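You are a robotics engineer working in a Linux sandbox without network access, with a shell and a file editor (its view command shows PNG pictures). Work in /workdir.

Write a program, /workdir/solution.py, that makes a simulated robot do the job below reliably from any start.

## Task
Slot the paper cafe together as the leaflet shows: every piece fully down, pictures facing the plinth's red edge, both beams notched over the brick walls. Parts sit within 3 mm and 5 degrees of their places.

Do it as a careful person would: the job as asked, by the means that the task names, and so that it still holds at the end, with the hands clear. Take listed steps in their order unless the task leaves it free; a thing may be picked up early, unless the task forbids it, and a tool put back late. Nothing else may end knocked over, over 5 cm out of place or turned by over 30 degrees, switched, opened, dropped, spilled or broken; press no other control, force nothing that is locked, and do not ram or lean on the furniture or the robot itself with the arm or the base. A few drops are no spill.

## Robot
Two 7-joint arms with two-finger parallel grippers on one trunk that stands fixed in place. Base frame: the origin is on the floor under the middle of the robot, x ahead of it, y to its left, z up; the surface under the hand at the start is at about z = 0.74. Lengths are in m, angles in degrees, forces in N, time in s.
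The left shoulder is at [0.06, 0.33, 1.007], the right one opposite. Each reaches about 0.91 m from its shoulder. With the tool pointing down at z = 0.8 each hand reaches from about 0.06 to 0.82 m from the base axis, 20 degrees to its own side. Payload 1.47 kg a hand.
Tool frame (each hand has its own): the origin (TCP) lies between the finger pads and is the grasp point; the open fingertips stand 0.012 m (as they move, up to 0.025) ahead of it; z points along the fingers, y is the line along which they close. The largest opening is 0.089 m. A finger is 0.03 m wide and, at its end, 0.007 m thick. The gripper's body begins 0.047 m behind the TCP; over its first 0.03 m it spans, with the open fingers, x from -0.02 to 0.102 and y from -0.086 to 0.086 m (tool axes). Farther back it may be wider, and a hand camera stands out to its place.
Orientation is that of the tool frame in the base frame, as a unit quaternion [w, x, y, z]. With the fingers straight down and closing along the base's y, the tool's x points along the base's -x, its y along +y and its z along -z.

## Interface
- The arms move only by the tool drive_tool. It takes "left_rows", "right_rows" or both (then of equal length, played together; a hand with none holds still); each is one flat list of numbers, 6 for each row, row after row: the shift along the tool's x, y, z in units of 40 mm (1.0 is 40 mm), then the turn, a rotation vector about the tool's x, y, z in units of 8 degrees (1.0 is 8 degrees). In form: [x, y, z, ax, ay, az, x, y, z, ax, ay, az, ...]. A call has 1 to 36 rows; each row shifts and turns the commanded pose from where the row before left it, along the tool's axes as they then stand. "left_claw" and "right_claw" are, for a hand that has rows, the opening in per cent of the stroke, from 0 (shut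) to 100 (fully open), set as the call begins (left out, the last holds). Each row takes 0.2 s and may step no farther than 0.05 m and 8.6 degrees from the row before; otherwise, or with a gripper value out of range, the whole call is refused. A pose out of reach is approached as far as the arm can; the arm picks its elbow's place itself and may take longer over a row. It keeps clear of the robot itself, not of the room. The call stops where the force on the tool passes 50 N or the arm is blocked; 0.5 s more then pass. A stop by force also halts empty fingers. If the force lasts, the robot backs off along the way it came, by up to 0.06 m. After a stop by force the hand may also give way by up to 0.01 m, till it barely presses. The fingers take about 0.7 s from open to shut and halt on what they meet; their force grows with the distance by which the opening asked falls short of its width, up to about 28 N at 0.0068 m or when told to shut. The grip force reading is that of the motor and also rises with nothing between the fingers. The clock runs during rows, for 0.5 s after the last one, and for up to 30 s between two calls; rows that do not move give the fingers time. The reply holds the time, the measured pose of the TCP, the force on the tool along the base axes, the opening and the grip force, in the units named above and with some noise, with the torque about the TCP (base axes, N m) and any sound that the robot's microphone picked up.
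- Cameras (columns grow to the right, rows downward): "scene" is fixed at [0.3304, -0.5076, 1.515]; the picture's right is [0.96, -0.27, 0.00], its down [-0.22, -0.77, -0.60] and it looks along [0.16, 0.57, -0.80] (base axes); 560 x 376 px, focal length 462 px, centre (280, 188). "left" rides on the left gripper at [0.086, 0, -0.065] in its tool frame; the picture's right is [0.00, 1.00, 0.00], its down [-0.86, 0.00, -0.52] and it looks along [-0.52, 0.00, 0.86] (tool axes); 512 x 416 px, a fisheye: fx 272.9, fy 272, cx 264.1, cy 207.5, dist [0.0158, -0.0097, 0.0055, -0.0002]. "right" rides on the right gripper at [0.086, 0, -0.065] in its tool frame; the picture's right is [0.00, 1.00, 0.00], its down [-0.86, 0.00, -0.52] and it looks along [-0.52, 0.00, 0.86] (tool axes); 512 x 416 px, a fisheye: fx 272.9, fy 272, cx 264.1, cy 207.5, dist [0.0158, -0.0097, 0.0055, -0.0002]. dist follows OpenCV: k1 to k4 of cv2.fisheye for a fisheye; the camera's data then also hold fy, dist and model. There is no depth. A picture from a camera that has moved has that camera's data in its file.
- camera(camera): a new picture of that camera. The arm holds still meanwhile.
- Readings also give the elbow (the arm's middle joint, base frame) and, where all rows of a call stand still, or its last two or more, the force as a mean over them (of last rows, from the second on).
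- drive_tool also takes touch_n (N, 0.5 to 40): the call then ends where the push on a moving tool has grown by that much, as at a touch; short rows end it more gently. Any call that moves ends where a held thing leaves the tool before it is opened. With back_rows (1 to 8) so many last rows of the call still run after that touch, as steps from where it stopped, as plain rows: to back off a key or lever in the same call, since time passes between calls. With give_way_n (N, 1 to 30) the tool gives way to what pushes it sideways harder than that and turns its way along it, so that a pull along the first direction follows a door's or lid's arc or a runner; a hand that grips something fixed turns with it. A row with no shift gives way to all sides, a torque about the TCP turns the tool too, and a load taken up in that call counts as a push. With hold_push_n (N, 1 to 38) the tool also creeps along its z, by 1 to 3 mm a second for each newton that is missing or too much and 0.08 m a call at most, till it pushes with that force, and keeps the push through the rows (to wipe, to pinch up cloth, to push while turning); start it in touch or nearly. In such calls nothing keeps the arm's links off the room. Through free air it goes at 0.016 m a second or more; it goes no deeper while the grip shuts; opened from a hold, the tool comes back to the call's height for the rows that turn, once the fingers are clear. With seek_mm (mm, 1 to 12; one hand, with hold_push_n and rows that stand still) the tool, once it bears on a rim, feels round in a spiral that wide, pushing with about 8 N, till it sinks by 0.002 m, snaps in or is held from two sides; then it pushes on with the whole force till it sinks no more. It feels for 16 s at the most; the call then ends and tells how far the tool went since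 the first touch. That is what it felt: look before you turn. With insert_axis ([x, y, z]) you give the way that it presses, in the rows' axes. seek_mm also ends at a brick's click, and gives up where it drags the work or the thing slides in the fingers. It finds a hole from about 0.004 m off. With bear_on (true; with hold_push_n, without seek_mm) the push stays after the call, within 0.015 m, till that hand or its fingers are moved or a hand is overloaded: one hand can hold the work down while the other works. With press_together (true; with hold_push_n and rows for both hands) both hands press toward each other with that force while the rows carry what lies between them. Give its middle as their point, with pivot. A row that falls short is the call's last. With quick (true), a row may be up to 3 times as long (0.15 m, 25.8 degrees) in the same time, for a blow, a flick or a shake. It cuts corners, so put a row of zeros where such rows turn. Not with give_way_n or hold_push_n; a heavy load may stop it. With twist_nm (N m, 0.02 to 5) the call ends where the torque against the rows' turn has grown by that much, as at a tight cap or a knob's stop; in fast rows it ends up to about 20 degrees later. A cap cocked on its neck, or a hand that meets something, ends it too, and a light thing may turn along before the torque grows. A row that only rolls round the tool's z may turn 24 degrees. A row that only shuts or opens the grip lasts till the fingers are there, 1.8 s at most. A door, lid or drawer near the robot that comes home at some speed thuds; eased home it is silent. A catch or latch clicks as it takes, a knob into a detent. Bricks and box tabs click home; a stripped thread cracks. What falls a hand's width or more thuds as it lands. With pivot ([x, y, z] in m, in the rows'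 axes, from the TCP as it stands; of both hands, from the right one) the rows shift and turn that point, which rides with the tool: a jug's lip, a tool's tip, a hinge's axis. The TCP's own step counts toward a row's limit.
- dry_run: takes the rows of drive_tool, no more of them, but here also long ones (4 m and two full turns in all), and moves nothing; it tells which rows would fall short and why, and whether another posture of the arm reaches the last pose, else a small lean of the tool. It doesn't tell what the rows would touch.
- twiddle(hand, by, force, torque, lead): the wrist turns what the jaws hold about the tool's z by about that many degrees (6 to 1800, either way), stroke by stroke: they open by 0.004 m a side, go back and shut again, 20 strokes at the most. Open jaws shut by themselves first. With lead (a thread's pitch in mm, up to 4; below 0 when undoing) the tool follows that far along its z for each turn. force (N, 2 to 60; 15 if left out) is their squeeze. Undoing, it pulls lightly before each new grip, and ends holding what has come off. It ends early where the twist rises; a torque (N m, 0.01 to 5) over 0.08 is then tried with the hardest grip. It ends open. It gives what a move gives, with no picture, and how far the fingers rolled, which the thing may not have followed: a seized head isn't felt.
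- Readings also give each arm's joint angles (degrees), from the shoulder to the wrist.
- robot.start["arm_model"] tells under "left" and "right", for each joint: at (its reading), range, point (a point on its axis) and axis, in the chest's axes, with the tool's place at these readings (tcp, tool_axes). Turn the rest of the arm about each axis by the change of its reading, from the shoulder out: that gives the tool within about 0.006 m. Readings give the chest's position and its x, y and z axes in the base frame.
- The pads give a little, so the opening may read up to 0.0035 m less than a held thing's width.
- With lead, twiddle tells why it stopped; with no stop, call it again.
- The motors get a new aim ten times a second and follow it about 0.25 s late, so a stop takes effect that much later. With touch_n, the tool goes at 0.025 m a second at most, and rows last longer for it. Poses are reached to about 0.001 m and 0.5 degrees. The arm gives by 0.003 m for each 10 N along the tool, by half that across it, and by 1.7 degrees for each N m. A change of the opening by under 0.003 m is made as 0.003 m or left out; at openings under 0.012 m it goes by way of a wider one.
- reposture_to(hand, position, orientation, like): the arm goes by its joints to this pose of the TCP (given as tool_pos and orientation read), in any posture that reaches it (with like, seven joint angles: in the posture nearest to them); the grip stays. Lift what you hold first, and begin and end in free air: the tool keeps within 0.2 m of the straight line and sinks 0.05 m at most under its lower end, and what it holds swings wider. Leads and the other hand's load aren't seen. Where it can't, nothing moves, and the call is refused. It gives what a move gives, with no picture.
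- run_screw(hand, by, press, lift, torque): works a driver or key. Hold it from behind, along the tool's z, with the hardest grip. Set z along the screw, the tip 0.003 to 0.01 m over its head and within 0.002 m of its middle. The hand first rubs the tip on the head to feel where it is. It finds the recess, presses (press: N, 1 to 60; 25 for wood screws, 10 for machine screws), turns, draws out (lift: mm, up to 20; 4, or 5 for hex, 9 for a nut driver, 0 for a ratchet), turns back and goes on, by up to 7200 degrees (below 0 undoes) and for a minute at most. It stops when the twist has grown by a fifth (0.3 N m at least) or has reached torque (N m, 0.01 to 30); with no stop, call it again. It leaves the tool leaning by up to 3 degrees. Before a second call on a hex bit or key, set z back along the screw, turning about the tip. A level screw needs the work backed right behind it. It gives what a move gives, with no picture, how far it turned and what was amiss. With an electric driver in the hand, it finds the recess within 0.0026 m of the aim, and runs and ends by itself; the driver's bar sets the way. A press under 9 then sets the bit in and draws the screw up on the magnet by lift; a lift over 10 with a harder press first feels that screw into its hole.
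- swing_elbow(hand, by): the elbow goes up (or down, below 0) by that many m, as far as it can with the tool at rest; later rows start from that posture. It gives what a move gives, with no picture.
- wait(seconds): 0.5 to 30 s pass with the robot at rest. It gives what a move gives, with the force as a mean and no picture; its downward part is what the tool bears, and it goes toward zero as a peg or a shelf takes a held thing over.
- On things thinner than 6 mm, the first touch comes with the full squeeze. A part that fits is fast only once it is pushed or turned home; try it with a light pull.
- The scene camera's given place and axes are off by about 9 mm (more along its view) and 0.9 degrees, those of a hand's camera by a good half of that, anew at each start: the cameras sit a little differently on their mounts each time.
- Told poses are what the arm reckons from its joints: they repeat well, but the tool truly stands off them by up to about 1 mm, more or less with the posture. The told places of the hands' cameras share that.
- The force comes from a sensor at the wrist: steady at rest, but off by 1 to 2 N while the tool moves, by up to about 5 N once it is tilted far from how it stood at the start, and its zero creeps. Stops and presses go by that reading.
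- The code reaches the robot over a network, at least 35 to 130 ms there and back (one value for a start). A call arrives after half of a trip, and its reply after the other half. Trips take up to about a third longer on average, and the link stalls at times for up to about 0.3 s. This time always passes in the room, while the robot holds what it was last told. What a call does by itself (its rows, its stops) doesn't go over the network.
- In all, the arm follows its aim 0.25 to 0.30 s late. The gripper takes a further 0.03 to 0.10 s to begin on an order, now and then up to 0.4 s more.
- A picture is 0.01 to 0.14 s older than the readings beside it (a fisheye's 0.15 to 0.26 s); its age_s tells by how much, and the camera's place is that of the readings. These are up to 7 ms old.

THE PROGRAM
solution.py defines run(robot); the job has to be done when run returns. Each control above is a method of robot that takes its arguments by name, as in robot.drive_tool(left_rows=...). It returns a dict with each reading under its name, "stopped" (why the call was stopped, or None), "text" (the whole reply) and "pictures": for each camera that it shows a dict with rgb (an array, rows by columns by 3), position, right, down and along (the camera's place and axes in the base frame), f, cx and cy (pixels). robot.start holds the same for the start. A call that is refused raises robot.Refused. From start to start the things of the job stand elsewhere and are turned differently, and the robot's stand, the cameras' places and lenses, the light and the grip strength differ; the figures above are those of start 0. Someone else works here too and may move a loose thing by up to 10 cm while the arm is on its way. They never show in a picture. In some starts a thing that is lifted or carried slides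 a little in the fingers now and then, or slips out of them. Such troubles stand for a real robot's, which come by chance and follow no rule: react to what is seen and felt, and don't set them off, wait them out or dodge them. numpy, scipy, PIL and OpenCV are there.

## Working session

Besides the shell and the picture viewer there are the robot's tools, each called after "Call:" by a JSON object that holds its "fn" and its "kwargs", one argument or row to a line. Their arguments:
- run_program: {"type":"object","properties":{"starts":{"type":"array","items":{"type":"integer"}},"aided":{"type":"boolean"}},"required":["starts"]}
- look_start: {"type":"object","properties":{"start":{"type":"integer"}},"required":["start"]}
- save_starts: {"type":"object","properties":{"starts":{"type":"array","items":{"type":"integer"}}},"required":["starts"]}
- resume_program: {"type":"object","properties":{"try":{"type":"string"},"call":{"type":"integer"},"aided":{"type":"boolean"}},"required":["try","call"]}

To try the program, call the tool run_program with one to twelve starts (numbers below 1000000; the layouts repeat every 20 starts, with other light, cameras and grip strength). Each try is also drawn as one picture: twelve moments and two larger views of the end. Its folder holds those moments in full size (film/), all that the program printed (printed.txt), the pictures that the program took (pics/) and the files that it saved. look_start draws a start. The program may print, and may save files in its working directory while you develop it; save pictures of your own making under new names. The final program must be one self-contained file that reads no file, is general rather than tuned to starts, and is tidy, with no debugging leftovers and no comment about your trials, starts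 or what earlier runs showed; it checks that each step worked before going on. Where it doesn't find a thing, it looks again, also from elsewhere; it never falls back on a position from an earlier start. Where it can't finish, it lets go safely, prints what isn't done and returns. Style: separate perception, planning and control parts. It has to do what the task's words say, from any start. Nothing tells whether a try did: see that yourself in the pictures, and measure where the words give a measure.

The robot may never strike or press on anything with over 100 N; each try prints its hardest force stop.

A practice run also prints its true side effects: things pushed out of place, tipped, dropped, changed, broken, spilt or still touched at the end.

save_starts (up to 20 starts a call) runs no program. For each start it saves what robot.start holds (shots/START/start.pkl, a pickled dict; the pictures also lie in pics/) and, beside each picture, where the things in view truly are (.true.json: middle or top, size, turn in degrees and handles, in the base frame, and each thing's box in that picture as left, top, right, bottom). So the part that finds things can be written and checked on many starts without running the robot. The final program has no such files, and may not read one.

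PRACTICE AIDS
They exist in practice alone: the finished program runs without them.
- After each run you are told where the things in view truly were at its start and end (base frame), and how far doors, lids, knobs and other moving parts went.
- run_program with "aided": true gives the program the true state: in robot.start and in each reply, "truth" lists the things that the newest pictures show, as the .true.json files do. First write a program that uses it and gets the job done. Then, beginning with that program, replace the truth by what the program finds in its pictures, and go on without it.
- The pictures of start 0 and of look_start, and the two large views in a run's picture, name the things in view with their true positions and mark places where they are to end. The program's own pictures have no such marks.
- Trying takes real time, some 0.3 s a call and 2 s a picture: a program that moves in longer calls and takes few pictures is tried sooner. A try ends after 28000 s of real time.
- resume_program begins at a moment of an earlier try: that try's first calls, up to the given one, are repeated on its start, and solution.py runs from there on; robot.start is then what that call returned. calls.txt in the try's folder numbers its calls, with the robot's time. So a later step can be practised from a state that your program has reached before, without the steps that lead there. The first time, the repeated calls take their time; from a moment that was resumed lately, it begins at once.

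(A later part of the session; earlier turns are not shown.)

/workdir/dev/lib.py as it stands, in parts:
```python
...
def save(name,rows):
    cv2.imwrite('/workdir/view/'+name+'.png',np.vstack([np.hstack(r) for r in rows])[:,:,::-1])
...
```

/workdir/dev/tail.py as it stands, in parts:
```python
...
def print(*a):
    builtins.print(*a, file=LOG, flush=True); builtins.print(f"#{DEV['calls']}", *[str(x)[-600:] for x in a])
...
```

```bash
cd /workdir; head -c 900 shots/3/pics/*scene*.true.json; echo; ls runs/037_start76 runs/037_start76/film; ls runs/037_start76/pics | head -5; ls runs | head -20; ls runs/*/pics/*.true.json 2>/dev/null | wc -l; cat dev/x_release.py | head -50
```

```text
{"time_s": 0.0, "things": [{"name": "espresso machine cutout", "centre": [0.45, -0.265, 0.787], "size": [0.051, 0.003, 0.072], "yaw": -90.0, "tilt": 0, "foot_top_z": [0.751, 0.823], "box": [361, 243, 382, 260]}, {"name": "dresser cutout", "centre": [0.45, -0.355, 0.79], "size": [0.053, 0.003, 0.079], "yaw": -90.0, "tilt": 0, "foot_top_z": [0.751, 0.83], "box": [396, 266, 426, 279]}, {"name": "counter cutout", "centre": [0.45, 0.165, 0.781], "size": [0.08, 0.003, 0.059], "yaw": -90.0, "tilt": 0, "foot_top_z": [0.751, 0.81], "box": [195, 160, 224, 180]}, {"name": "pot plant cutout", "centre": [0.45, 0.07, 0.783], "size": [0.031, 0.003, 0.065], "yaw": -90.0, "tilt": 0, "foot_top_z": [0.751, 0.816], "box": [237, 179, 249, 192]}, {"name": "red chair cutout", "centre": [0.375, -0.255, 0.778], "size": [0.025, 0.003, 0.055], "yaw": -90.0, "tilt": 0, "foot_top_z": [0.751, 0.806], "box": [347, 275
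runs/037_start76:
calls.txt
film
film.png
pics
printed.txt
solution.py

runs/037_start76/film:
00_0s.png
01_40s.png
02_68s.png
03_104s.png
04_151s.png
05_191s.png
06_265s.png
07_327s.png
08_455s.png
09_632s.png
10_702s.png
11_793s.png
000_left.json
000_left.png
000_right.json
000_right.png
000_scene.json
002_start11
003_start0
004_start0
005_start0
006_start0
007_start12
008_start14
009_start10
010_start1
010_start12
010_start2
010_start3
011_start2
011_start23
011_start3
012_start14
012_start15
012_start9
013_start0
014_start0
0

def true_pose(b, piece, reply):
    ts = reply['truth']; pl = [t for t in ts if 'plinth' in t['name']]
    if pl: DEV['plinth'] = np.array(pl[0]['centre']) * 1000 + (0, 0, 8)
    key = piece.name.replace('left ', '').replace('right ', '')
    cs = [(np.array(t['centre']) * 1000 - DEV['plinth'] - (piece.seat @ piece.art.centre)[:3, 3], t['tilt']) for t in ts if key in t['name']]
    return min(cs, key=lambda c: norm(c[0])) if cs else (np.zeros(3), -1)
def build(self):
    for arm in sorted(self.arms, key=lambda arm: arm.read('joint angles')[6]): arm.unfold()
    self.locate_kit(); self.survey()
    for piece in self.scene.pieces[9:12]:
        while not (piece.in_slot()) and piece.attempts < 4: self.attempt(self.advance, piece)
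        if not piece.in_slot(): continue
        seat = piece.pose = piece.nearest_seat()
        arm, grasp = self.choose_grasp(piece, self.arms); self.park(arm.other)
        tool = seat @ grasp.tool; before = backed_off(tool, grasp.bite)
        self.go(arm, before, 26); free = arm.force()
        for n in range(12):
            variant = 'GHKL'[n % 4]
            arm.drive([tool], 20, gap=26); arm.set_gap(0)
            S = seat @ shift(z=1.2) @ spin(x=1.0) if variant in 'KL' else seat
            arm.drive([shift(z=3) @ S @ grasp.tool], 5, pressing=True)
            arm.drive([shift(z=-5) @ S @ grasp.tool], 2, touch=4.5, pressing=True)
            push = arm.force() - free
            side = np.clip(SIDEWAYS_GIVE * push[:2], -1, 1)
            arm.step_by((*side, -1.2), 1, pressing=True)
            push2 = arm.force() - free; where = six_of(inv(seat) @ arm.pose @ inv(grasp.tool))[[2, 3]]
            log = []
            def note():
                o, t = true_pose(self, piece, arm.readings); log.append(f'g{arm.gap:.1f} {o @ seat[:3, 2]:.0f}/{t}')
            if variant != 'L':
                arm.play(np.zeros((4, 6)), 4.2); note(); arm.play(np.zeros((4, 6))); note()
            if variant != 'H':
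                arm.play(np.zeros((1, 6)), 20); note(); arm.play(np.zeros((4, 6))); note()
            arm.step_by((0, 0, 49), 5); note(); arm.play(np.zeros((8, 6)), 26); note()
            print('EXP', piece.name[:7], variant, (push @ seat[:3, 2]).round(1), where, *log, sep=' | ')
        self.park(arm)
Builder.build = build
```

```bash
cd /workdir; for f in $(grep -l "^EXP" runs/*/printed.txt); do echo $f $(grep -c "^EXP" $f); done; f=$(grep -l "^EXP" runs/*/printed.txt | tail -1); grep "^EXP" $f | cut -c1-170 | head -40
```

```text
runs/016_start2/printed.txt 36
runs/017_start2/printed.txt 25
EXP | striped | G | -0.0 | [ 0.1 -0. ] | g2.8 0/0 | g2.8 0/0 | g20.1 0/0 | g20.1 0/0 | g20.1 0/0 | g26.0 0/0
EXP | striped | H | 0.1 | [-0.1  0.2] | g2.8 0/0 | g2.8 0/0 | g2.8 0/0 | g26.0 3/3
EXP | striped | K | -1.4 | [0.6 1.1] | g2.8 1/1 | g2.8 1/1 | g20.1 2/3 | g20.1 2/3 | g20.1 2/3 | g26.0 2/3
EXP | striped | L | -0.1 | [0.3 1.2] | g20.1 2/3 | g20.1 2/3 | g20.1 2/3 | g26.0 2/3
EXP | striped | G | 0.4 | [ 0.2 -0. ] | g2.8 0/0 | g2.8 0/0 | g20.1 0/0 | g20.1 0/0 | g20.1 0/0 | g26.0 0/0
EXP | striped | H | 0.1 | [ 0.1 -0.1] | g2.8 0/0 | g2.8 0/0 | g2.8 -1/0 | g26.0 -3/3
EXP | striped | K | -1.1 | [0.7 1.2] | g2.8 1/1 | g2.8 1/1 | g20.1 2/3 | g20.1 2/3 | g20.1 2/3 | g26.0 2/3
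EXP | striped | L | -1.2 | [0.7 1.1] | g20.1 2/3 | g20.1 2/3 | g20.1 2/3 | g26.0 2/3
EXP | striped | G | 0.2 | [-0.1 -0.1] | g2.8 0/0 | g2.8 0/0 | g20.1 -2/3 | g20.1 -2/3 | g20.1 -2/3 | g26.0 -2/3
EXP | striped | H | 0.6 | [-0.1  0.2] | g2.8 0/0 | g2.8 0/0 | g2.8 0/0 | g26.0 -2/3
EXP | striped | K | -0.2 | [0.8 1.1] | g2.8 1/1 | g2.8 1/1 | g20.1 2/3 | g20.1 2/3 | g20.1 2/3 | g26.0 2/3
EXP | striped | L | 0.1 | [0.6 1.1] | g20.1 2/3 | g20.1 2/3 | g20.1 2/3 | g26.0 2/3
EXP | left br | G | 0.1 | [ 0.  -0.1] | g2.8 -0/0 | g2.8 -0/0 | g20.1 -0/0 | g20.1 -0/0 | g20.1 -0/0 | g26.0 -0/0
EXP | left br | H | 0.2 | [-0.3 -0.1] | g2.8 -1/0 | g2.8 -1/0 | g2.8 -0/0 | g26.0 -2/3
EXP | left br | K | -0.6 | [0.3 1.3] | g2.8 1/1 | g2.8 1/1 | g20.1 2/3 | g20.1 2/3 | g20.1 2/3 | g26.0 2/3
EXP | left br | L | -0.5 | [1.3 1. ] | g20.1 -0/0 | g20.1 -0/0 | g20.1 -0/0 | g26.0 -0/0
EXP | left br | G | 0.6 | [ 0.6 -0.2] | g2.8 -1/0 | g2.8 -1/0 | g20.1 -3/3 | g20.1 -3/3 | g20.1 -3/3 | g26.0 -3/3
EXP | left br | H | 0.4 | [-0.1 -0.1] | g2.8 -0/0 | g2.8 -0/0 | g2.8 -0/0 | g26.0 -0/0
EXP | left br | K | -0.4 | [0.4 1.3] | g2.8 1/1 | g2.8 1/1 | g20.1 3/3 | g20.1 3/3 | g20.1 3/3 | g26.0 3/3
EXP | left br | L | -0.9 | [1.1 0.8] | g20.1 -0/1 | g20.1 -0/0 | g20.1 -0/0 | g26.0 -0/0
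EXP | left br | G | 0.2 | [ 0.7 -0.2] | g2.8 -0/0 | g2.8 -0/0 | g20.1 -2/3 | g20.1 -2/3 | g20.1 -2/3 | g26.0 -2/3
EXP | left br | H | 0.2 | [ 0.3 -0.1] | g2.8 -0/0 | g2.8 -0/0 | g2.8 -0/0 | g26.0 2/3
EXP | left br | K | -0.2 | [0.1 1.1] | g2.8 1/1 | g2.8 1/1 | g20.1 -0/1 | g20.1 -0/0 | g20.1 -0/0 | g26.0 -0/0
EXP | left br | L | -0.5 | [0.6 1. ] | g20.1 1/0 | g20.1 -0/0 | g20.1 -0/0 | g26.0 -0/0
EXP | right b | G | 0.1 | [0. 0.] | g2.8 1/0 | g2.8 1/0 | g20.1 1/0 | g20.1 0/0 | g20.1 0/0 | g26.0 0/0
```

Call:
{"fn": "run_program", "kwargs": {
  "starts": [1000,2001,3002,4003,5004,6005,7006,8007]
}}

```text
start 1000: the program ran to its end; ended at 904 s after 463 calls; force stops 0; side effects: none; picture: runs/038_start1000/film.png
truly, at the start (base frame, m): espresso machine cutout middle [0.45, -0.115, 0.787], turned -90.0 degrees; dresser cutout middle [0.45, -0.205, 0.79], turned -90.0 degrees; counter cutout middle [0.45, 0.315, 0.781], turned -90.0 degrees; pot plant cutout middle [0.45, 0.22, 0.783], turned -90.0 degrees; red chair cutout middle [0.375, -0.105, 0.778], turned -90.0 degrees; round table cutout middle [0.375, 0.35, 0.776], turned -90.0 degrees; blue chair cutout middle [0.375, 0.22, 0.778], turned -90.0 degrees; flower box cutout middle [0.375, -0.21, 0.771], turned -90.0 degrees; chalkboard cutout middle [0.375, 0.282, 0.775], turned -90.0 degrees; striped wall cutout middle [0.547, 0.06, 0.807], turned -90.0 degrees; brick wall cutout middle [0.54, 0.282, 0.807], turned -90.0 degrees; brick wall cutout middle [0.54, -0.162, 0.807], turned -90.0 degrees; bunting beam cutout middle [0.31, 0.282, 0.764], turned -90.0 degrees; awning beam cutout middle [0.31, -0.162, 0.77], turned -90.0 degrees; chequered plinth middle [0.42,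 0.06, 0.759], turned -90.0 degrees; blue project board middle [0.425, 0.06, 0.751], turned -90.0 degrees
truly, at the end (base frame, m): espresso machine cutout middle [0.459, 0.096, 0.792], turned -90.0 degrees; dresser cutout middle [0.459, 0.026, 0.795], turned -90.0 degrees; counter cutout middle [0.431, 0.08, 0.785], turned -90.0 degrees; pot plant cutout middle [0.43, 0.008, 0.788], turned -90.0 degrees; red chair cutout middle [0.403, 0.093, 0.783], turned -90.0 degrees; round table cutout middle [0.402, 0.059, 0.78], turned -90.0 degrees; blue chair cutout middle [0.402, 0.024, 0.783], turned -90.0 degrees; flower box cutout middle [0.37, 0.111, 0.776], turned -90.0 degrees; chalkboard cutout middle [0.369, 0.006, 0.78], turned -90.0 degrees; striped wall cutout middle [0.488, 0.06, 0.811], turned -90.0 degrees; brick wall cutout middle [0.422, 0.14, 0.811], turned 180.0 degrees; brick wall cutout middle [0.421, -0.02, 0.811], turned 180.0 degrees; bunting beam cutout middle [0.461, 0.06, 0.86], turned -90.0 degrees; awning beam cutout middle [0.381, 0.061, 0.866], turned -90.0 degrees; chequered plinth middle [0.421, 0.06, 0.759], turned -90.0 degrees; blue project board middle [0.426, 0.06, 0.751], turned -90.0 degrees
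flower box: it slipped out of the fingers
The cafe is built.

start 2001: the program ran to its end; ended at 857 s after 466 calls; force stops 0; side effects: none; picture: runs/038_start2001/film.png
truly, at the start (base frame, m): espresso machine cutout middle [0.6, -0.265, 0.787], turned -90.0 degrees; dresser cutout middle [0.6, -0.355, 0.79], turned -90.0 degrees; counter cutout middle [0.6, 0.165, 0.781], turned -90.0 degrees; pot plant cutout middle [0.6, 0.07, 0.783], turned -90.0 degrees; red chair cutout middle [0.525, -0.255, 0.778], turned -90.0 degrees; round table cutout middle [0.525, 0.2, 0.776], turned -90.0 degrees; blue chair cutout middle [0.525, 0.07, 0.778], turned -90.0 degrees; flower box cutout middle [0.525, -0.36, 0.771], turned -90.0 degrees; chalkboard cutout middle [0.525, 0.132, 0.775], turned -90.0 degrees; striped wall cutout middle [0.697, -0.09, 0.807], turned -90.0 degrees; brick wall cutout middle [0.69, 0.132, 0.807], turned -90.0 degrees; brick wall cutout middle [0.69, -0.312, 0.807], turned -90.0 degrees; bunting beam cutout middle [0.46, 0.132, 0.764], turned -90.0 degrees; awning beam cutout middle [0.46, -0.312, 0.77], turned -90.0 degrees; chequered plinth middle [0.57, -0.09, 0.759], turned -90.0 degrees; blue project board middle [0.575, -0.09, 0.751], turned -90.0 degrees
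truly, at the end (base frame, m): espresso machine cutout middle [0.606, -0.054, 0.792], turned -90.0 degrees; dresser cutout middle [0.606, -0.124, 0.795], turned -90.0 degrees; counter cutout middle [0.579, -0.07, 0.785], turned -90.0 degrees; pot plant cutout middle [0.579, -0.141, 0.788], turned -90.0 degrees; red chair cutout middle [0.551, -0.057, 0.783], turned -90.0 degrees; round table cutout middle [0.551, -0.091, 0.78], turned -90.0 degrees; blue chair cutout middle [0.551, -0.126, 0.783], turned -90.0 degrees; flower box cutout middle [0.518, -0.039, 0.776], turned -90.0 degrees; chalkboard cutout middle [0.518, -0.143, 0.78], turned -90.0 degrees; striped wall cutout middle [0.636, -0.09, 0.811], turned -90.0 degrees; brick wall cutout middle [0.571, -0.009, 0.811], turned 0.0 degrees; brick wall cutout middle [0.57, -0.17, 0.811], turned 0.0 degrees; bunting beam cutout middle [0.61, -0.09, 0.86], turned -90.0 degrees; awning beam cutout middle [0.531, -0.089, 0.866], turned -90.0 degrees
The cafe is built.

start 3002: the program ran to its end; ended at 839 s after 437 calls; force stops 0; side effects: none; picture: runs/038_start3002/film.png
truly, at the start (base frame, m): espresso machine cutout middle [0.45, -0.165, 0.787], turned -90.0 degrees; dresser cutout middle [0.45, -0.255, 0.79], turned -90.0 degrees; counter cutout middle [0.45, 0.265, 0.781], turned -90.0 degrees; pot plant cutout middle [0.45, 0.17, 0.783], turned -90.0 degrees; red chair cutout middle [0.375, -0.155, 0.778], turned -90.0 degrees; round table cutout middle [0.375, 0.3, 0.776], turned -90.0 degrees; blue chair cutout middle [0.375, 0.17, 0.778], turned -90.0 degrees; flower box cutout middle [0.375, -0.26, 0.771], turned -90.0 degrees; chalkboard cutout middle [0.375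, 0.232, 0.775], turned -90.0 degrees; striped wall cutout middle [0.547, 0.01, 0.807], turned -90.0 degrees; brick wall cutout middle [0.54, 0.232, 0.807], turned -90.0 degrees; brick wall cutout middle [0.54, -0.212, 0.807], turned -90.0 degrees; bunting beam cutout middle [0.31, 0.232, 0.764], turned -90.0 degrees; awning beam cutout middle [0.31, -0.212, 0.77], turned -90.0 degrees; chequered plinth middle [0.42, 0.01, 0.759], turned -90.0 degrees; blue project board middle [0.425, 0.01, 0.751], turned -90.0 degrees
truly, at the end (base frame, m): espresso machine cutout middle [0.457, 0.046, 0.792], turned -90.0 degrees; dresser cutout middle [0.457, -0.024, 0.795], turned -90.0 degrees; counter cutout middle [0.43, 0.029, 0.785], turned -90.0 degrees; pot plant cutout middle [0.43, -0.042, 0.788], turned -90.0 degrees; red chair cutout middle [0.402, 0.042, 0.783], turned -90.0 degrees; round table cutout middle [0.402, 0.008, 0.78], turned -90.0 degrees; blue chair cutout middle [0.402, -0.027, 0.783], turned -90.0 degrees; flower box cutout middle [0.369, 0.06, 0.776], turned -90.0 degrees; chalkboard cutout middle [0.369, -0.044, 0.78], turned -90.0 degrees; striped wall cutout middle [0.488, 0.01, 0.811], turned -90.0 degrees; brick wall cutout middle [0.422, 0.09, 0.811], turned 180.0 degrees; brick wall cutout middle [0.421, -0.07, 0.811], turned -180.0 degrees; bunting beam cutout middle [0.461, 0.01, 0.86], turned -90.0 degrees; awning beam cutout middle [0.381, 0.01, 0.866], turned -90.0 degrees
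The cafe is built.

start 4003: the program ran to its end; ended at 816 s after 436 calls; force stops 0; side effects: none; picture: runs/038_start4003/film.png
truly, at the start (base frame, m): espresso machine cutout middle [0.45, -0.265, 0.787], turned -90.0 degrees; dresser cutout middle [0.45, -0.355, 0.79], turned -90.0 degrees; counter cutout middle [0.45, 0.165, 0.781], turned -90.0 degrees; pot plant cutout middle [0.45, 0.07, 0.783], turned -90.0 degrees; red chair cutout middle [0.375, -0.255, 0.778], turned -90.0 degrees; round table cutout middle [0.375, 0.2, 0.776], turned -90.0 degrees; blue chair cutout middle [0.375, 0.07, 0.778], turned -90.0 degrees; flower box cutout middle [0.375, -0.36, 0.771], turned -90.0 degrees; chalkboard cutout middle [0.375, 0.132, 0.775], turned -90.0 degrees; striped wall cutout middle [0.547, -0.09, 0.807], turned -90.0 degrees; brick wall cutout middle [0.54, 0.132, 0.807], turned -90.0 degrees; brick wall cutout middle [0.54, -0.312, 0.807], turned -90.0 degrees; bunting beam cutout middle [0.31, 0.132, 0.764], turned -90.0 degrees; awning beam cutout middle [0.31, -0.312, 0.77], turned -90.0 degrees; chequered plinth middle [0.42, -0.09, 0.759], turned -90.0 degrees; blue project board middle [0.425, -0.09, 0.751], turned -90.0 degrees
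truly, at the end (base frame, m): espresso machine cutout middle [0.458, -0.055, 0.792], turned -90.0 degrees; dresser cutout middle [0.458, -0.125, 0.795], turned -90.0 degrees; counter cutout middle [0.431, -0.071, 0.785], turned -90.0 degrees; pot plant cutout middle [0.431, -0.143, 0.788], turned -90.0 degrees; red chair cutout middle [0.403, -0.058, 0.783], turned -90.0 degrees; round table cutout middle [0.403, -0.093, 0.78], turned -90.0 degrees; blue chair cutout middle [0.403, -0.128, 0.783], turned -91.0 degrees; flower box cutout middle [0.37, -0.04, 0.776], turned -90.0 degrees; chalkboard cutout middle [0.37, -0.145, 0.78], turned -90.0 degrees; striped wall cutout middle [0.488, -0.091, 0.811], turned -90.0 degrees; brick wall cutout middle [0.423, -0.011, 0.811], turned 0.0 degrees; brick wall cutout middle [0.422, -0.171, 0.811], turned 180.0 degrees; bunting beam cutout middle [0.462, -0.091, 0.86], turned -90.0 degrees; awning beam cutout middle [0.383, -0.09, 0.866], turned -90.0 degrees; chequered plinth middle [0.422, -0.091, 0.759], turned -90.0 degrees; blue project board middle [0.426, -0.09, 0.751], turned -90.0 degrees
The cafe is built.

start 5004: the program ran to its end; ended at 813 s after 437 calls; force stops 0; side effects: none; picture: runs/038_start5004/film.png
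truly, at the start (base frame, m): espresso machine cutout middle [0.55, -0.115, 0.787], turned -90.0 degrees; dresser cutout middle [0.55, -0.205, 0.79], turned -90.0 degrees; counter cutout middle [0.55, 0.315, 0.781], turned -90.0 degrees; pot plant cutout middle [0.55, 0.22, 0.783], turned -90.0 degrees; red chair cutout middle [0.475, -0.105, 0.778], turned -90.0 degrees; round table cutout middle [0.475, 0.35, 0.776], turned -90.0 degrees; blue chair cutout middle [0.475, 0.22, 0.778], turned -90.0 degrees; flower box cutout middle [0.475, -0.21, 0.771], turned -90.0 degrees; chalkboard cutout middle [0.475, 0.282, 0.775], turned -90.0 degrees; striped wall cutout middle [0.647, 0.06, 0.807], turned -90.0 degrees; brick wall cutout middle [0.64, 0.282, 0.807], turned -90.0 degrees; brick wall cutout middle [0.64, -0.162, 0.807], turned -90.0 degrees; bunting beam cutout middle [0.41, 0.282, 0.764], turned -90.0 degrees; awning beam cutout middle [0.41, -0.162, 0.77], turned -90.0 degrees; chequered plinth middle [0.52, 0.06, 0.759], turned -90.0 degrees; blue project board middle [0.525, 0.06, 0.751], turned -90.0 degrees
truly, at the end (base frame, m): espresso machine cutout middle [0.556, 0.096, 0.792], turned -90.0 degrees; dresser cutout middle [0.556, 0.026, 0.795], turned -90.0 degrees; counter cutout middle [0.529, 0.08, 0.785], turned -90.0 degrees; pot plant cutout middle [0.529, 0.008, 0.788], turned -90.0 degrees; red chair cutout middle [0.501, 0.093, 0.783], turned -90.0 degrees; round table cutout middle [0.501, 0.059, 0.78], turned -90.0 degrees; blue chair cutout middle [0.501, 0.024, 0.783], turned -90.0 degrees; flower box cutout middle [0.468, 0.11, 0.776], turned -90.0 degrees; chalkboard cutout middle [0.468, 0.006, 0.78], turned -90.0 degrees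; striped wall cutout middle [0.583, 0.06, 0.811], turned -90.0 degrees; brick wall cutout middle [0.521, 0.14, 0.811], turned 180.0 degrees; brick wall cutout middle [0.52, -0.02, 0.811], turned 180.0 degrees; bunting beam cutout middle [0.56, 0.06, 0.86], turned -90.0 degrees; awning beam cutout middle [0.481, 0.06, 0.866], turned -90.0 degrees
The cafe is built.

start 6005: the program ran to its end; ended at 892 s after 446 calls; force stops 0; side effects: none; picture: runs/038_start6005/film.png
truly, at the start (base frame, m): espresso machine cutout middle [0.55, -0.265, 0.787], turned -90.0 degrees; dresser cutout middle [0.55, -0.355, 0.79], turned -90.0 degrees; counter cutout middle [0.55, 0.165, 0.781], turned -90.0 degrees; pot plant cutout middle [0.55, 0.07, 0.783], turned -90.0 degrees; red chair cutout middle [0.475, -0.255, 0.778], turned -90.0 degrees; round table cutout middle [0.475, 0.2, 0.776], turned -90.0 degrees; blue chair cutout middle [0.475, 0.07, 0.778], turned -90.0 degrees; flower box cutout middle [0.475, -0.36, 0.771], turned -90.0 degrees; chalkboard cutout middle [0.475, 0.132, 0.775], turned -90.0 degrees; striped wall cutout middle [0.647, -0.09, 0.807], turned -90.0 degrees; brick wall cutout middle [0.64, 0.132, 0.807], turned -90.0 degrees; brick wall cutout middle [0.64, -0.312, 0.807], turned -90.0 degrees; bunting beam cutout middle [0.41, 0.132, 0.764], turned -90.0 degrees; awning beam cutout middle [0.41, -0.312, 0.77], turned -90.0 degrees; chequered plinth middle [0.52, -0.09, 0.759], turned -90.0 degrees; blue project board middle [0.525, -0.09, 0.751], turned -90.0 degrees
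truly, at the end (base frame, m): espresso machine cutout middle [0.557, -0.054, 0.792], turned -89.0 degrees; dresser cutout middle [0.557, -0.124, 0.795], turned -90.0 degrees; counter cutout middle [0.53, -0.071, 0.785], turned -90.0 degrees; pot plant cutout middle [0.531, -0.143, 0.788], turned -90.0 degrees; red chair cutout middle [0.502, -0.058, 0.783], turned -90.0 degrees; round table cutout middle [0.502, -0.092, 0.78], turned -89.0 degrees; blue chair cutout middle [0.503, -0.127, 0.783], turned -90.0 degrees; flower box cutout middle [0.469, -0.041, 0.776], turned -89.0 degrees; chalkboard cutout middle [0.47, -0.145, 0.78], turned -90.0 degrees; striped wall cutout middle [0.588, -0.09, 0.811], turned -90.0 degrees; brick wall cutout middle [0.521, -0.01, 0.811], turned -180.0 degrees; brick wall cutout middle [0.522, -0.17, 0.811], turned -180.0 degrees; bunting beam cutout middle [0.562, -0.09, 0.86], turned -90.0 degrees; awning beam cutout middle [0.482, -0.091, 0.866], turned -90.0 degrees; chequered plinth middle [0.521, -0.09, 0.759], turned -90.0 degrees
The cafe is built.

start 7006: the program ran to its end; ended at 792 s after 425 calls; force stops 0; side effects: none; picture: runs/038_start7006/film.png
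truly, at the start (base frame, m): espresso machine cutout middle [0.55, -0.215, 0.787], turned -90.0 degrees; dresser cutout middle [0.55, -0.305, 0.79], turned -90.0 degrees; counter cutout middle [0.55, 0.215, 0.781], turned -90.0 degrees; pot plant cutout middle [0.55, 0.12, 0.783], turned -90.0 degrees; red chair cutout middle [0.475, -0.205, 0.778], turned -90.0 degrees; round table cutout middle [0.475, 0.25, 0.776], turned -90.0 degrees; blue chair cutout middle [0.475, 0.12, 0.778], turned -90.0 degrees; flower box cutout middle [0.475, -0.31, 0.771], turned -90.0 degrees; chalkboard cutout middle [0.475, 0.182, 0.775], turned -90.0 degrees; striped wall cutout middle [0.647, -0.04, 0.807], turned -90.0 degrees; brick wall cutout middle [0.64, 0.182, 0.807], turned -90.0 degrees; brick wall cutout middle [0.64, -0.262, 0.807], turned -90.0 degrees; bunting beam cutout middle [0.41, 0.182, 0.764], turned -90.0 degrees; awning beam cutout middle [0.41, -0.262, 0.77], turned -90.0 degrees; chequered plinth middle [0.52, -0.04, 0.759], turned -90.0 degrees; blue project board middle [0.525, -0.04, 0.751], turned -90.0 degrees
truly, at the end (base frame, m): espresso machine cutout middle [0.555, -0.004, 0.792], turned -90.0 degrees; dresser cutout middle [0.555, -0.074, 0.795], turned -90.0 degrees; counter cutout middle [0.528, -0.02, 0.785], turned -90.0 degrees; pot plant cutout middle [0.527, -0.092, 0.788], turned -90.0 degrees; red chair cutout middle [0.5, -0.007, 0.783], turned -90.0 degrees; round table cutout middle [0.5, -0.041, 0.78], turned -90.0 degrees; blue chair cutout middle [0.5, -0.077, 0.783], turned -91.0 degrees; flower box cutout middle [0.467, 0.01, 0.776], turned -90.0 degrees; chalkboard cutout middle [0.467, -0.094, 0.78], turned -90.0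 degrees; striped wall cutout middle [0.581, -0.04, 0.811], turned -90.0 degrees; brick wall cutout middle [0.52, 0.04, 0.811], turned 180.0 degrees; brick wall cutout middle [0.519, -0.12, 0.811], turned 180.0 degrees; bunting beam cutout middle [0.559, -0.04, 0.86], turned -90.0 degrees; awning beam cutout middle [0.479, -0.04, 0.866], turned -90.0 degrees
The cafe is built.

start 8007: the program ran to its end; ended at 808 s after 444 calls; force stops 0; side effects: none; picture: runs/038_start8007/film.png
truly, at the start (base frame, m): espresso machine cutout middle [0.6, -0.215, 0.787], turned -90.0 degrees; dresser cutout middle [0.6, -0.305, 0.79], turned -90.0 degrees; counter cutout middle [0.6, 0.215, 0.781], turned -90.0 degrees; pot plant cutout middle [0.6, 0.12, 0.783], turned -90.0 degrees; red chair cutout middle [0.525, -0.205, 0.778], turned -90.0 degrees; round table cutout middle [0.525, 0.25, 0.776], turned -90.0 degrees; blue chair cutout middle [0.525, 0.12, 0.778], turned -90.0 degrees; flower box cutout middle [0.525, -0.31, 0.771], turned -90.0 degrees; chalkboard cutout middle [0.525, 0.182, 0.775], turned -90.0 degrees; striped wall cutout middle [0.697, -0.04, 0.807], turned -90.0 degrees; brick wall cutout middle [0.69, 0.182, 0.807], turned -90.0 degrees; brick wall cutout middle [0.69, -0.262, 0.807], turned -90.0 degrees; bunting beam cutout middle [0.46, 0.182, 0.764], turned -90.0 degrees; awning beam cutout middle [0.46, -0.262, 0.77], turned -90.0 degrees; chequered plinth middle [0.57, -0.04, 0.759], turned -90.0 degrees; blue project board middle [0.575, -0.04, 0.751], turned -90.0 degrees
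truly, at the end (base frame, m): espresso machine cutout middle [0.609, -0.004, 0.792], turned -90.0 degrees; dresser cutout middle [0.609, -0.073, 0.795], turned -90.0 degrees; counter cutout middle [0.582, -0.02, 0.785], turned -90.0 degrees; pot plant cutout middle [0.582, -0.092, 0.788], turned -90.0 degrees; red chair cutout middle [0.554, -0.008, 0.783], turned -90.0 degrees; round table cutout middle [0.554, -0.042, 0.78], turned -90.0 degrees; blue chair cutout middle [0.554, -0.077, 0.783], turned -90.0 degrees; flower box cutout middle [0.521, 0.01, 0.776], turned -90.0 degrees; chalkboard cutout middle [0.521, -0.094, 0.78], turned -90.0 degrees; striped wall cutout middle [0.637, -0.039, 0.811], turned -90.0 degrees; brick wall cutout middle [0.573, 0.04, 0.811], turned 0.0 degrees; brick wall cutout middle [0.573, -0.12, 0.811], turned -180.0 degrees; bunting beam cutout middle [0.613, -0.04, 0.86], turned -90.0 degrees; awning beam cutout middle [0.533, -0.04, 0.866], turned -90.0 degrees
The cafe is built.
```

```bash
cd /workdir; python3 -c "
from PIL import Image
import glob
runs=['037_start74','037_start75','037_start76','037_start77','037_start78','037_start79']+sorted(r.split('/')[-1] for r in glob.glob('runs/038_*'))
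runs=runs[-12:]
W=Image.new('RGB',(400*4,325*3))
for i,r in enumerate(runs):
    f=sorted(glob.glob(f'runs/{r}/pics/*.png'))[-3]
    W.paste(Image.open(f).resize((400,325),Image.LANCZOS).point(lambda v:min(255,int(255*(v/255)**0.7))),(400*(i%4),325*(i//4)))
W.save('dev/v.png'); print(runs)
"; cmp solution.py runs/038_start8007/solution.py && cmp solution.py dev/final_036.py && echo unchanged; head -30 solution.py; grep -nE "open\(|pickle|truth|imwrite|\.save|DEV|TODO|debug|trial[^s]|earlier run|start [0-9]" solution.py; grep -n "print(" solution.py; for r in runs/03[678]_*; do echo "$r: $(tr '\n' '|' < $r/printed.txt)"; done
```

```text
['037_start76', '037_start77', '037_start78', '037_start79', '038_start1000', '038_start2001', '038_start3002', '038_start4003', '038_start5004', '038_start6005', '038_start7006', '038_start8007']
unchanged
"""Slots the paper cafe together with two arms.

Lengths are in mm and angles in degrees. A pose is a 4x4 matrix; most functions also take stacks of them.
Unless named otherwise, poses are in the kit's frame: the origin is the middle of the plinth's top,
x points away from the red edge and z points up. In a piece's own frame the origin is the middle of
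its foot, x points to the right of its picture, y up the picture and z out of it.

Parts: geometry, the kit, perception, planning, control, the job.
"""
import itertools
from collections import namedtuple
from contextlib import suppress
from functools import partial
from operator import attrgetter

import cv2
import numpy as np
from numpy.linalg import inv, norm
from scipy.optimize import least_squares
from scipy.spatial.transform import Rotation

RANDOM = np.random.default_rng(0)


# ---------------------------------------------------------------------------------------------
# Geometry
# ---------------------------------------------------------------------------------------------

def vector(*parts):
    return np.stack(np.broadcast_arrays(*parts), -1).astype(float)
2025:            print(f'{piece.name}: {reason}')
2074:                print(f'The {arm.name} hand may not be clear: {reason}')
2076:        print('Not in place: ' + ', '.join(undone) if undone else 'The cafe is built.')
2084:        print(f'Cannot go on: {reason}')
runs/036_start68: blue chair: it slipped out of the fingers|left brick wall: it has slid too far to be lowered from here|bunting beam: it slipped out of the fingers|The cafe is built.|
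runs/036_start69: The cafe is built.|
runs/036_start70: The cafe is built.|
runs/036_start71: The cafe is built.|
runs/036_start72: The cafe is built.|
runs/036_start73: The cafe is built.|
runs/037_start74: counter: it slipped out of the fingers|The cafe is built.|
runs/037_start75: The cafe is built.|
runs/037_start76: The cafe is built.|
runs/037_start77: The cafe is built.|
runs/037_start78: The cafe is built.|
runs/037_start79: striped wall: it does not go in|The cafe is built.|
runs/038_start1000: flower box: it slipped out of the fingers|The cafe is built.|
runs/038_start2001: The cafe is built.|
runs/038_start3002: The cafe is built.|
runs/038_start4003: The cafe is built.|
runs/038_start5004: The cafe is built.|
runs/038_start6005: The cafe is built.|
runs/038_start7006: The cafe is built.|
runs/038_start8007: The cafe is built.|
```

View /workdir/dev/v.png

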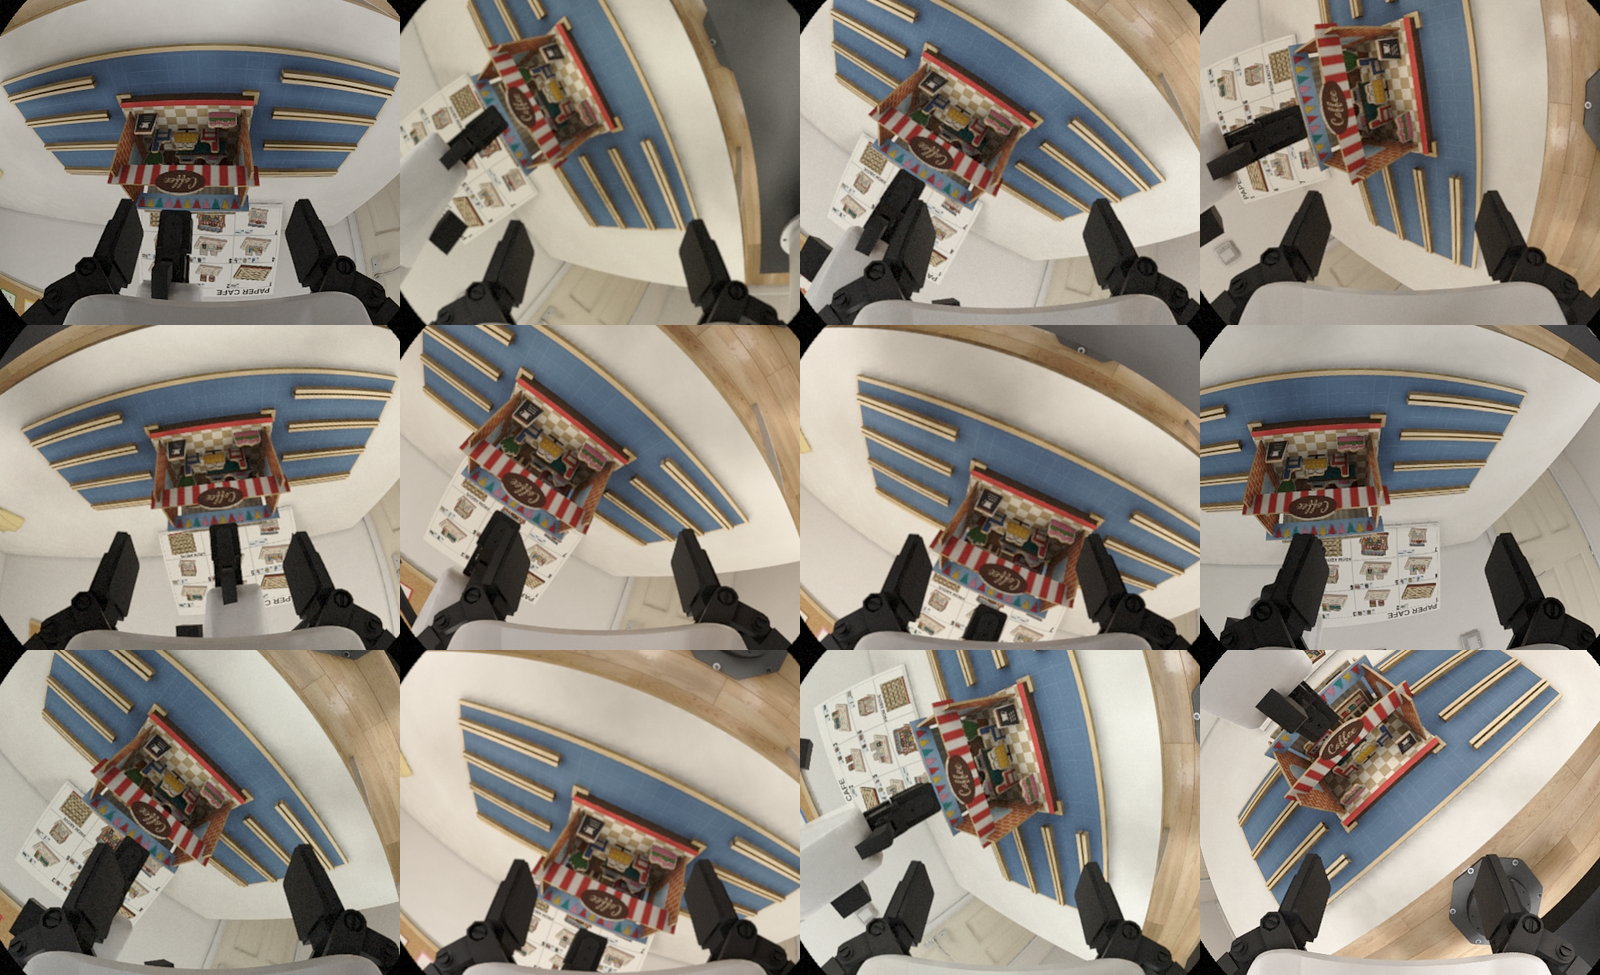

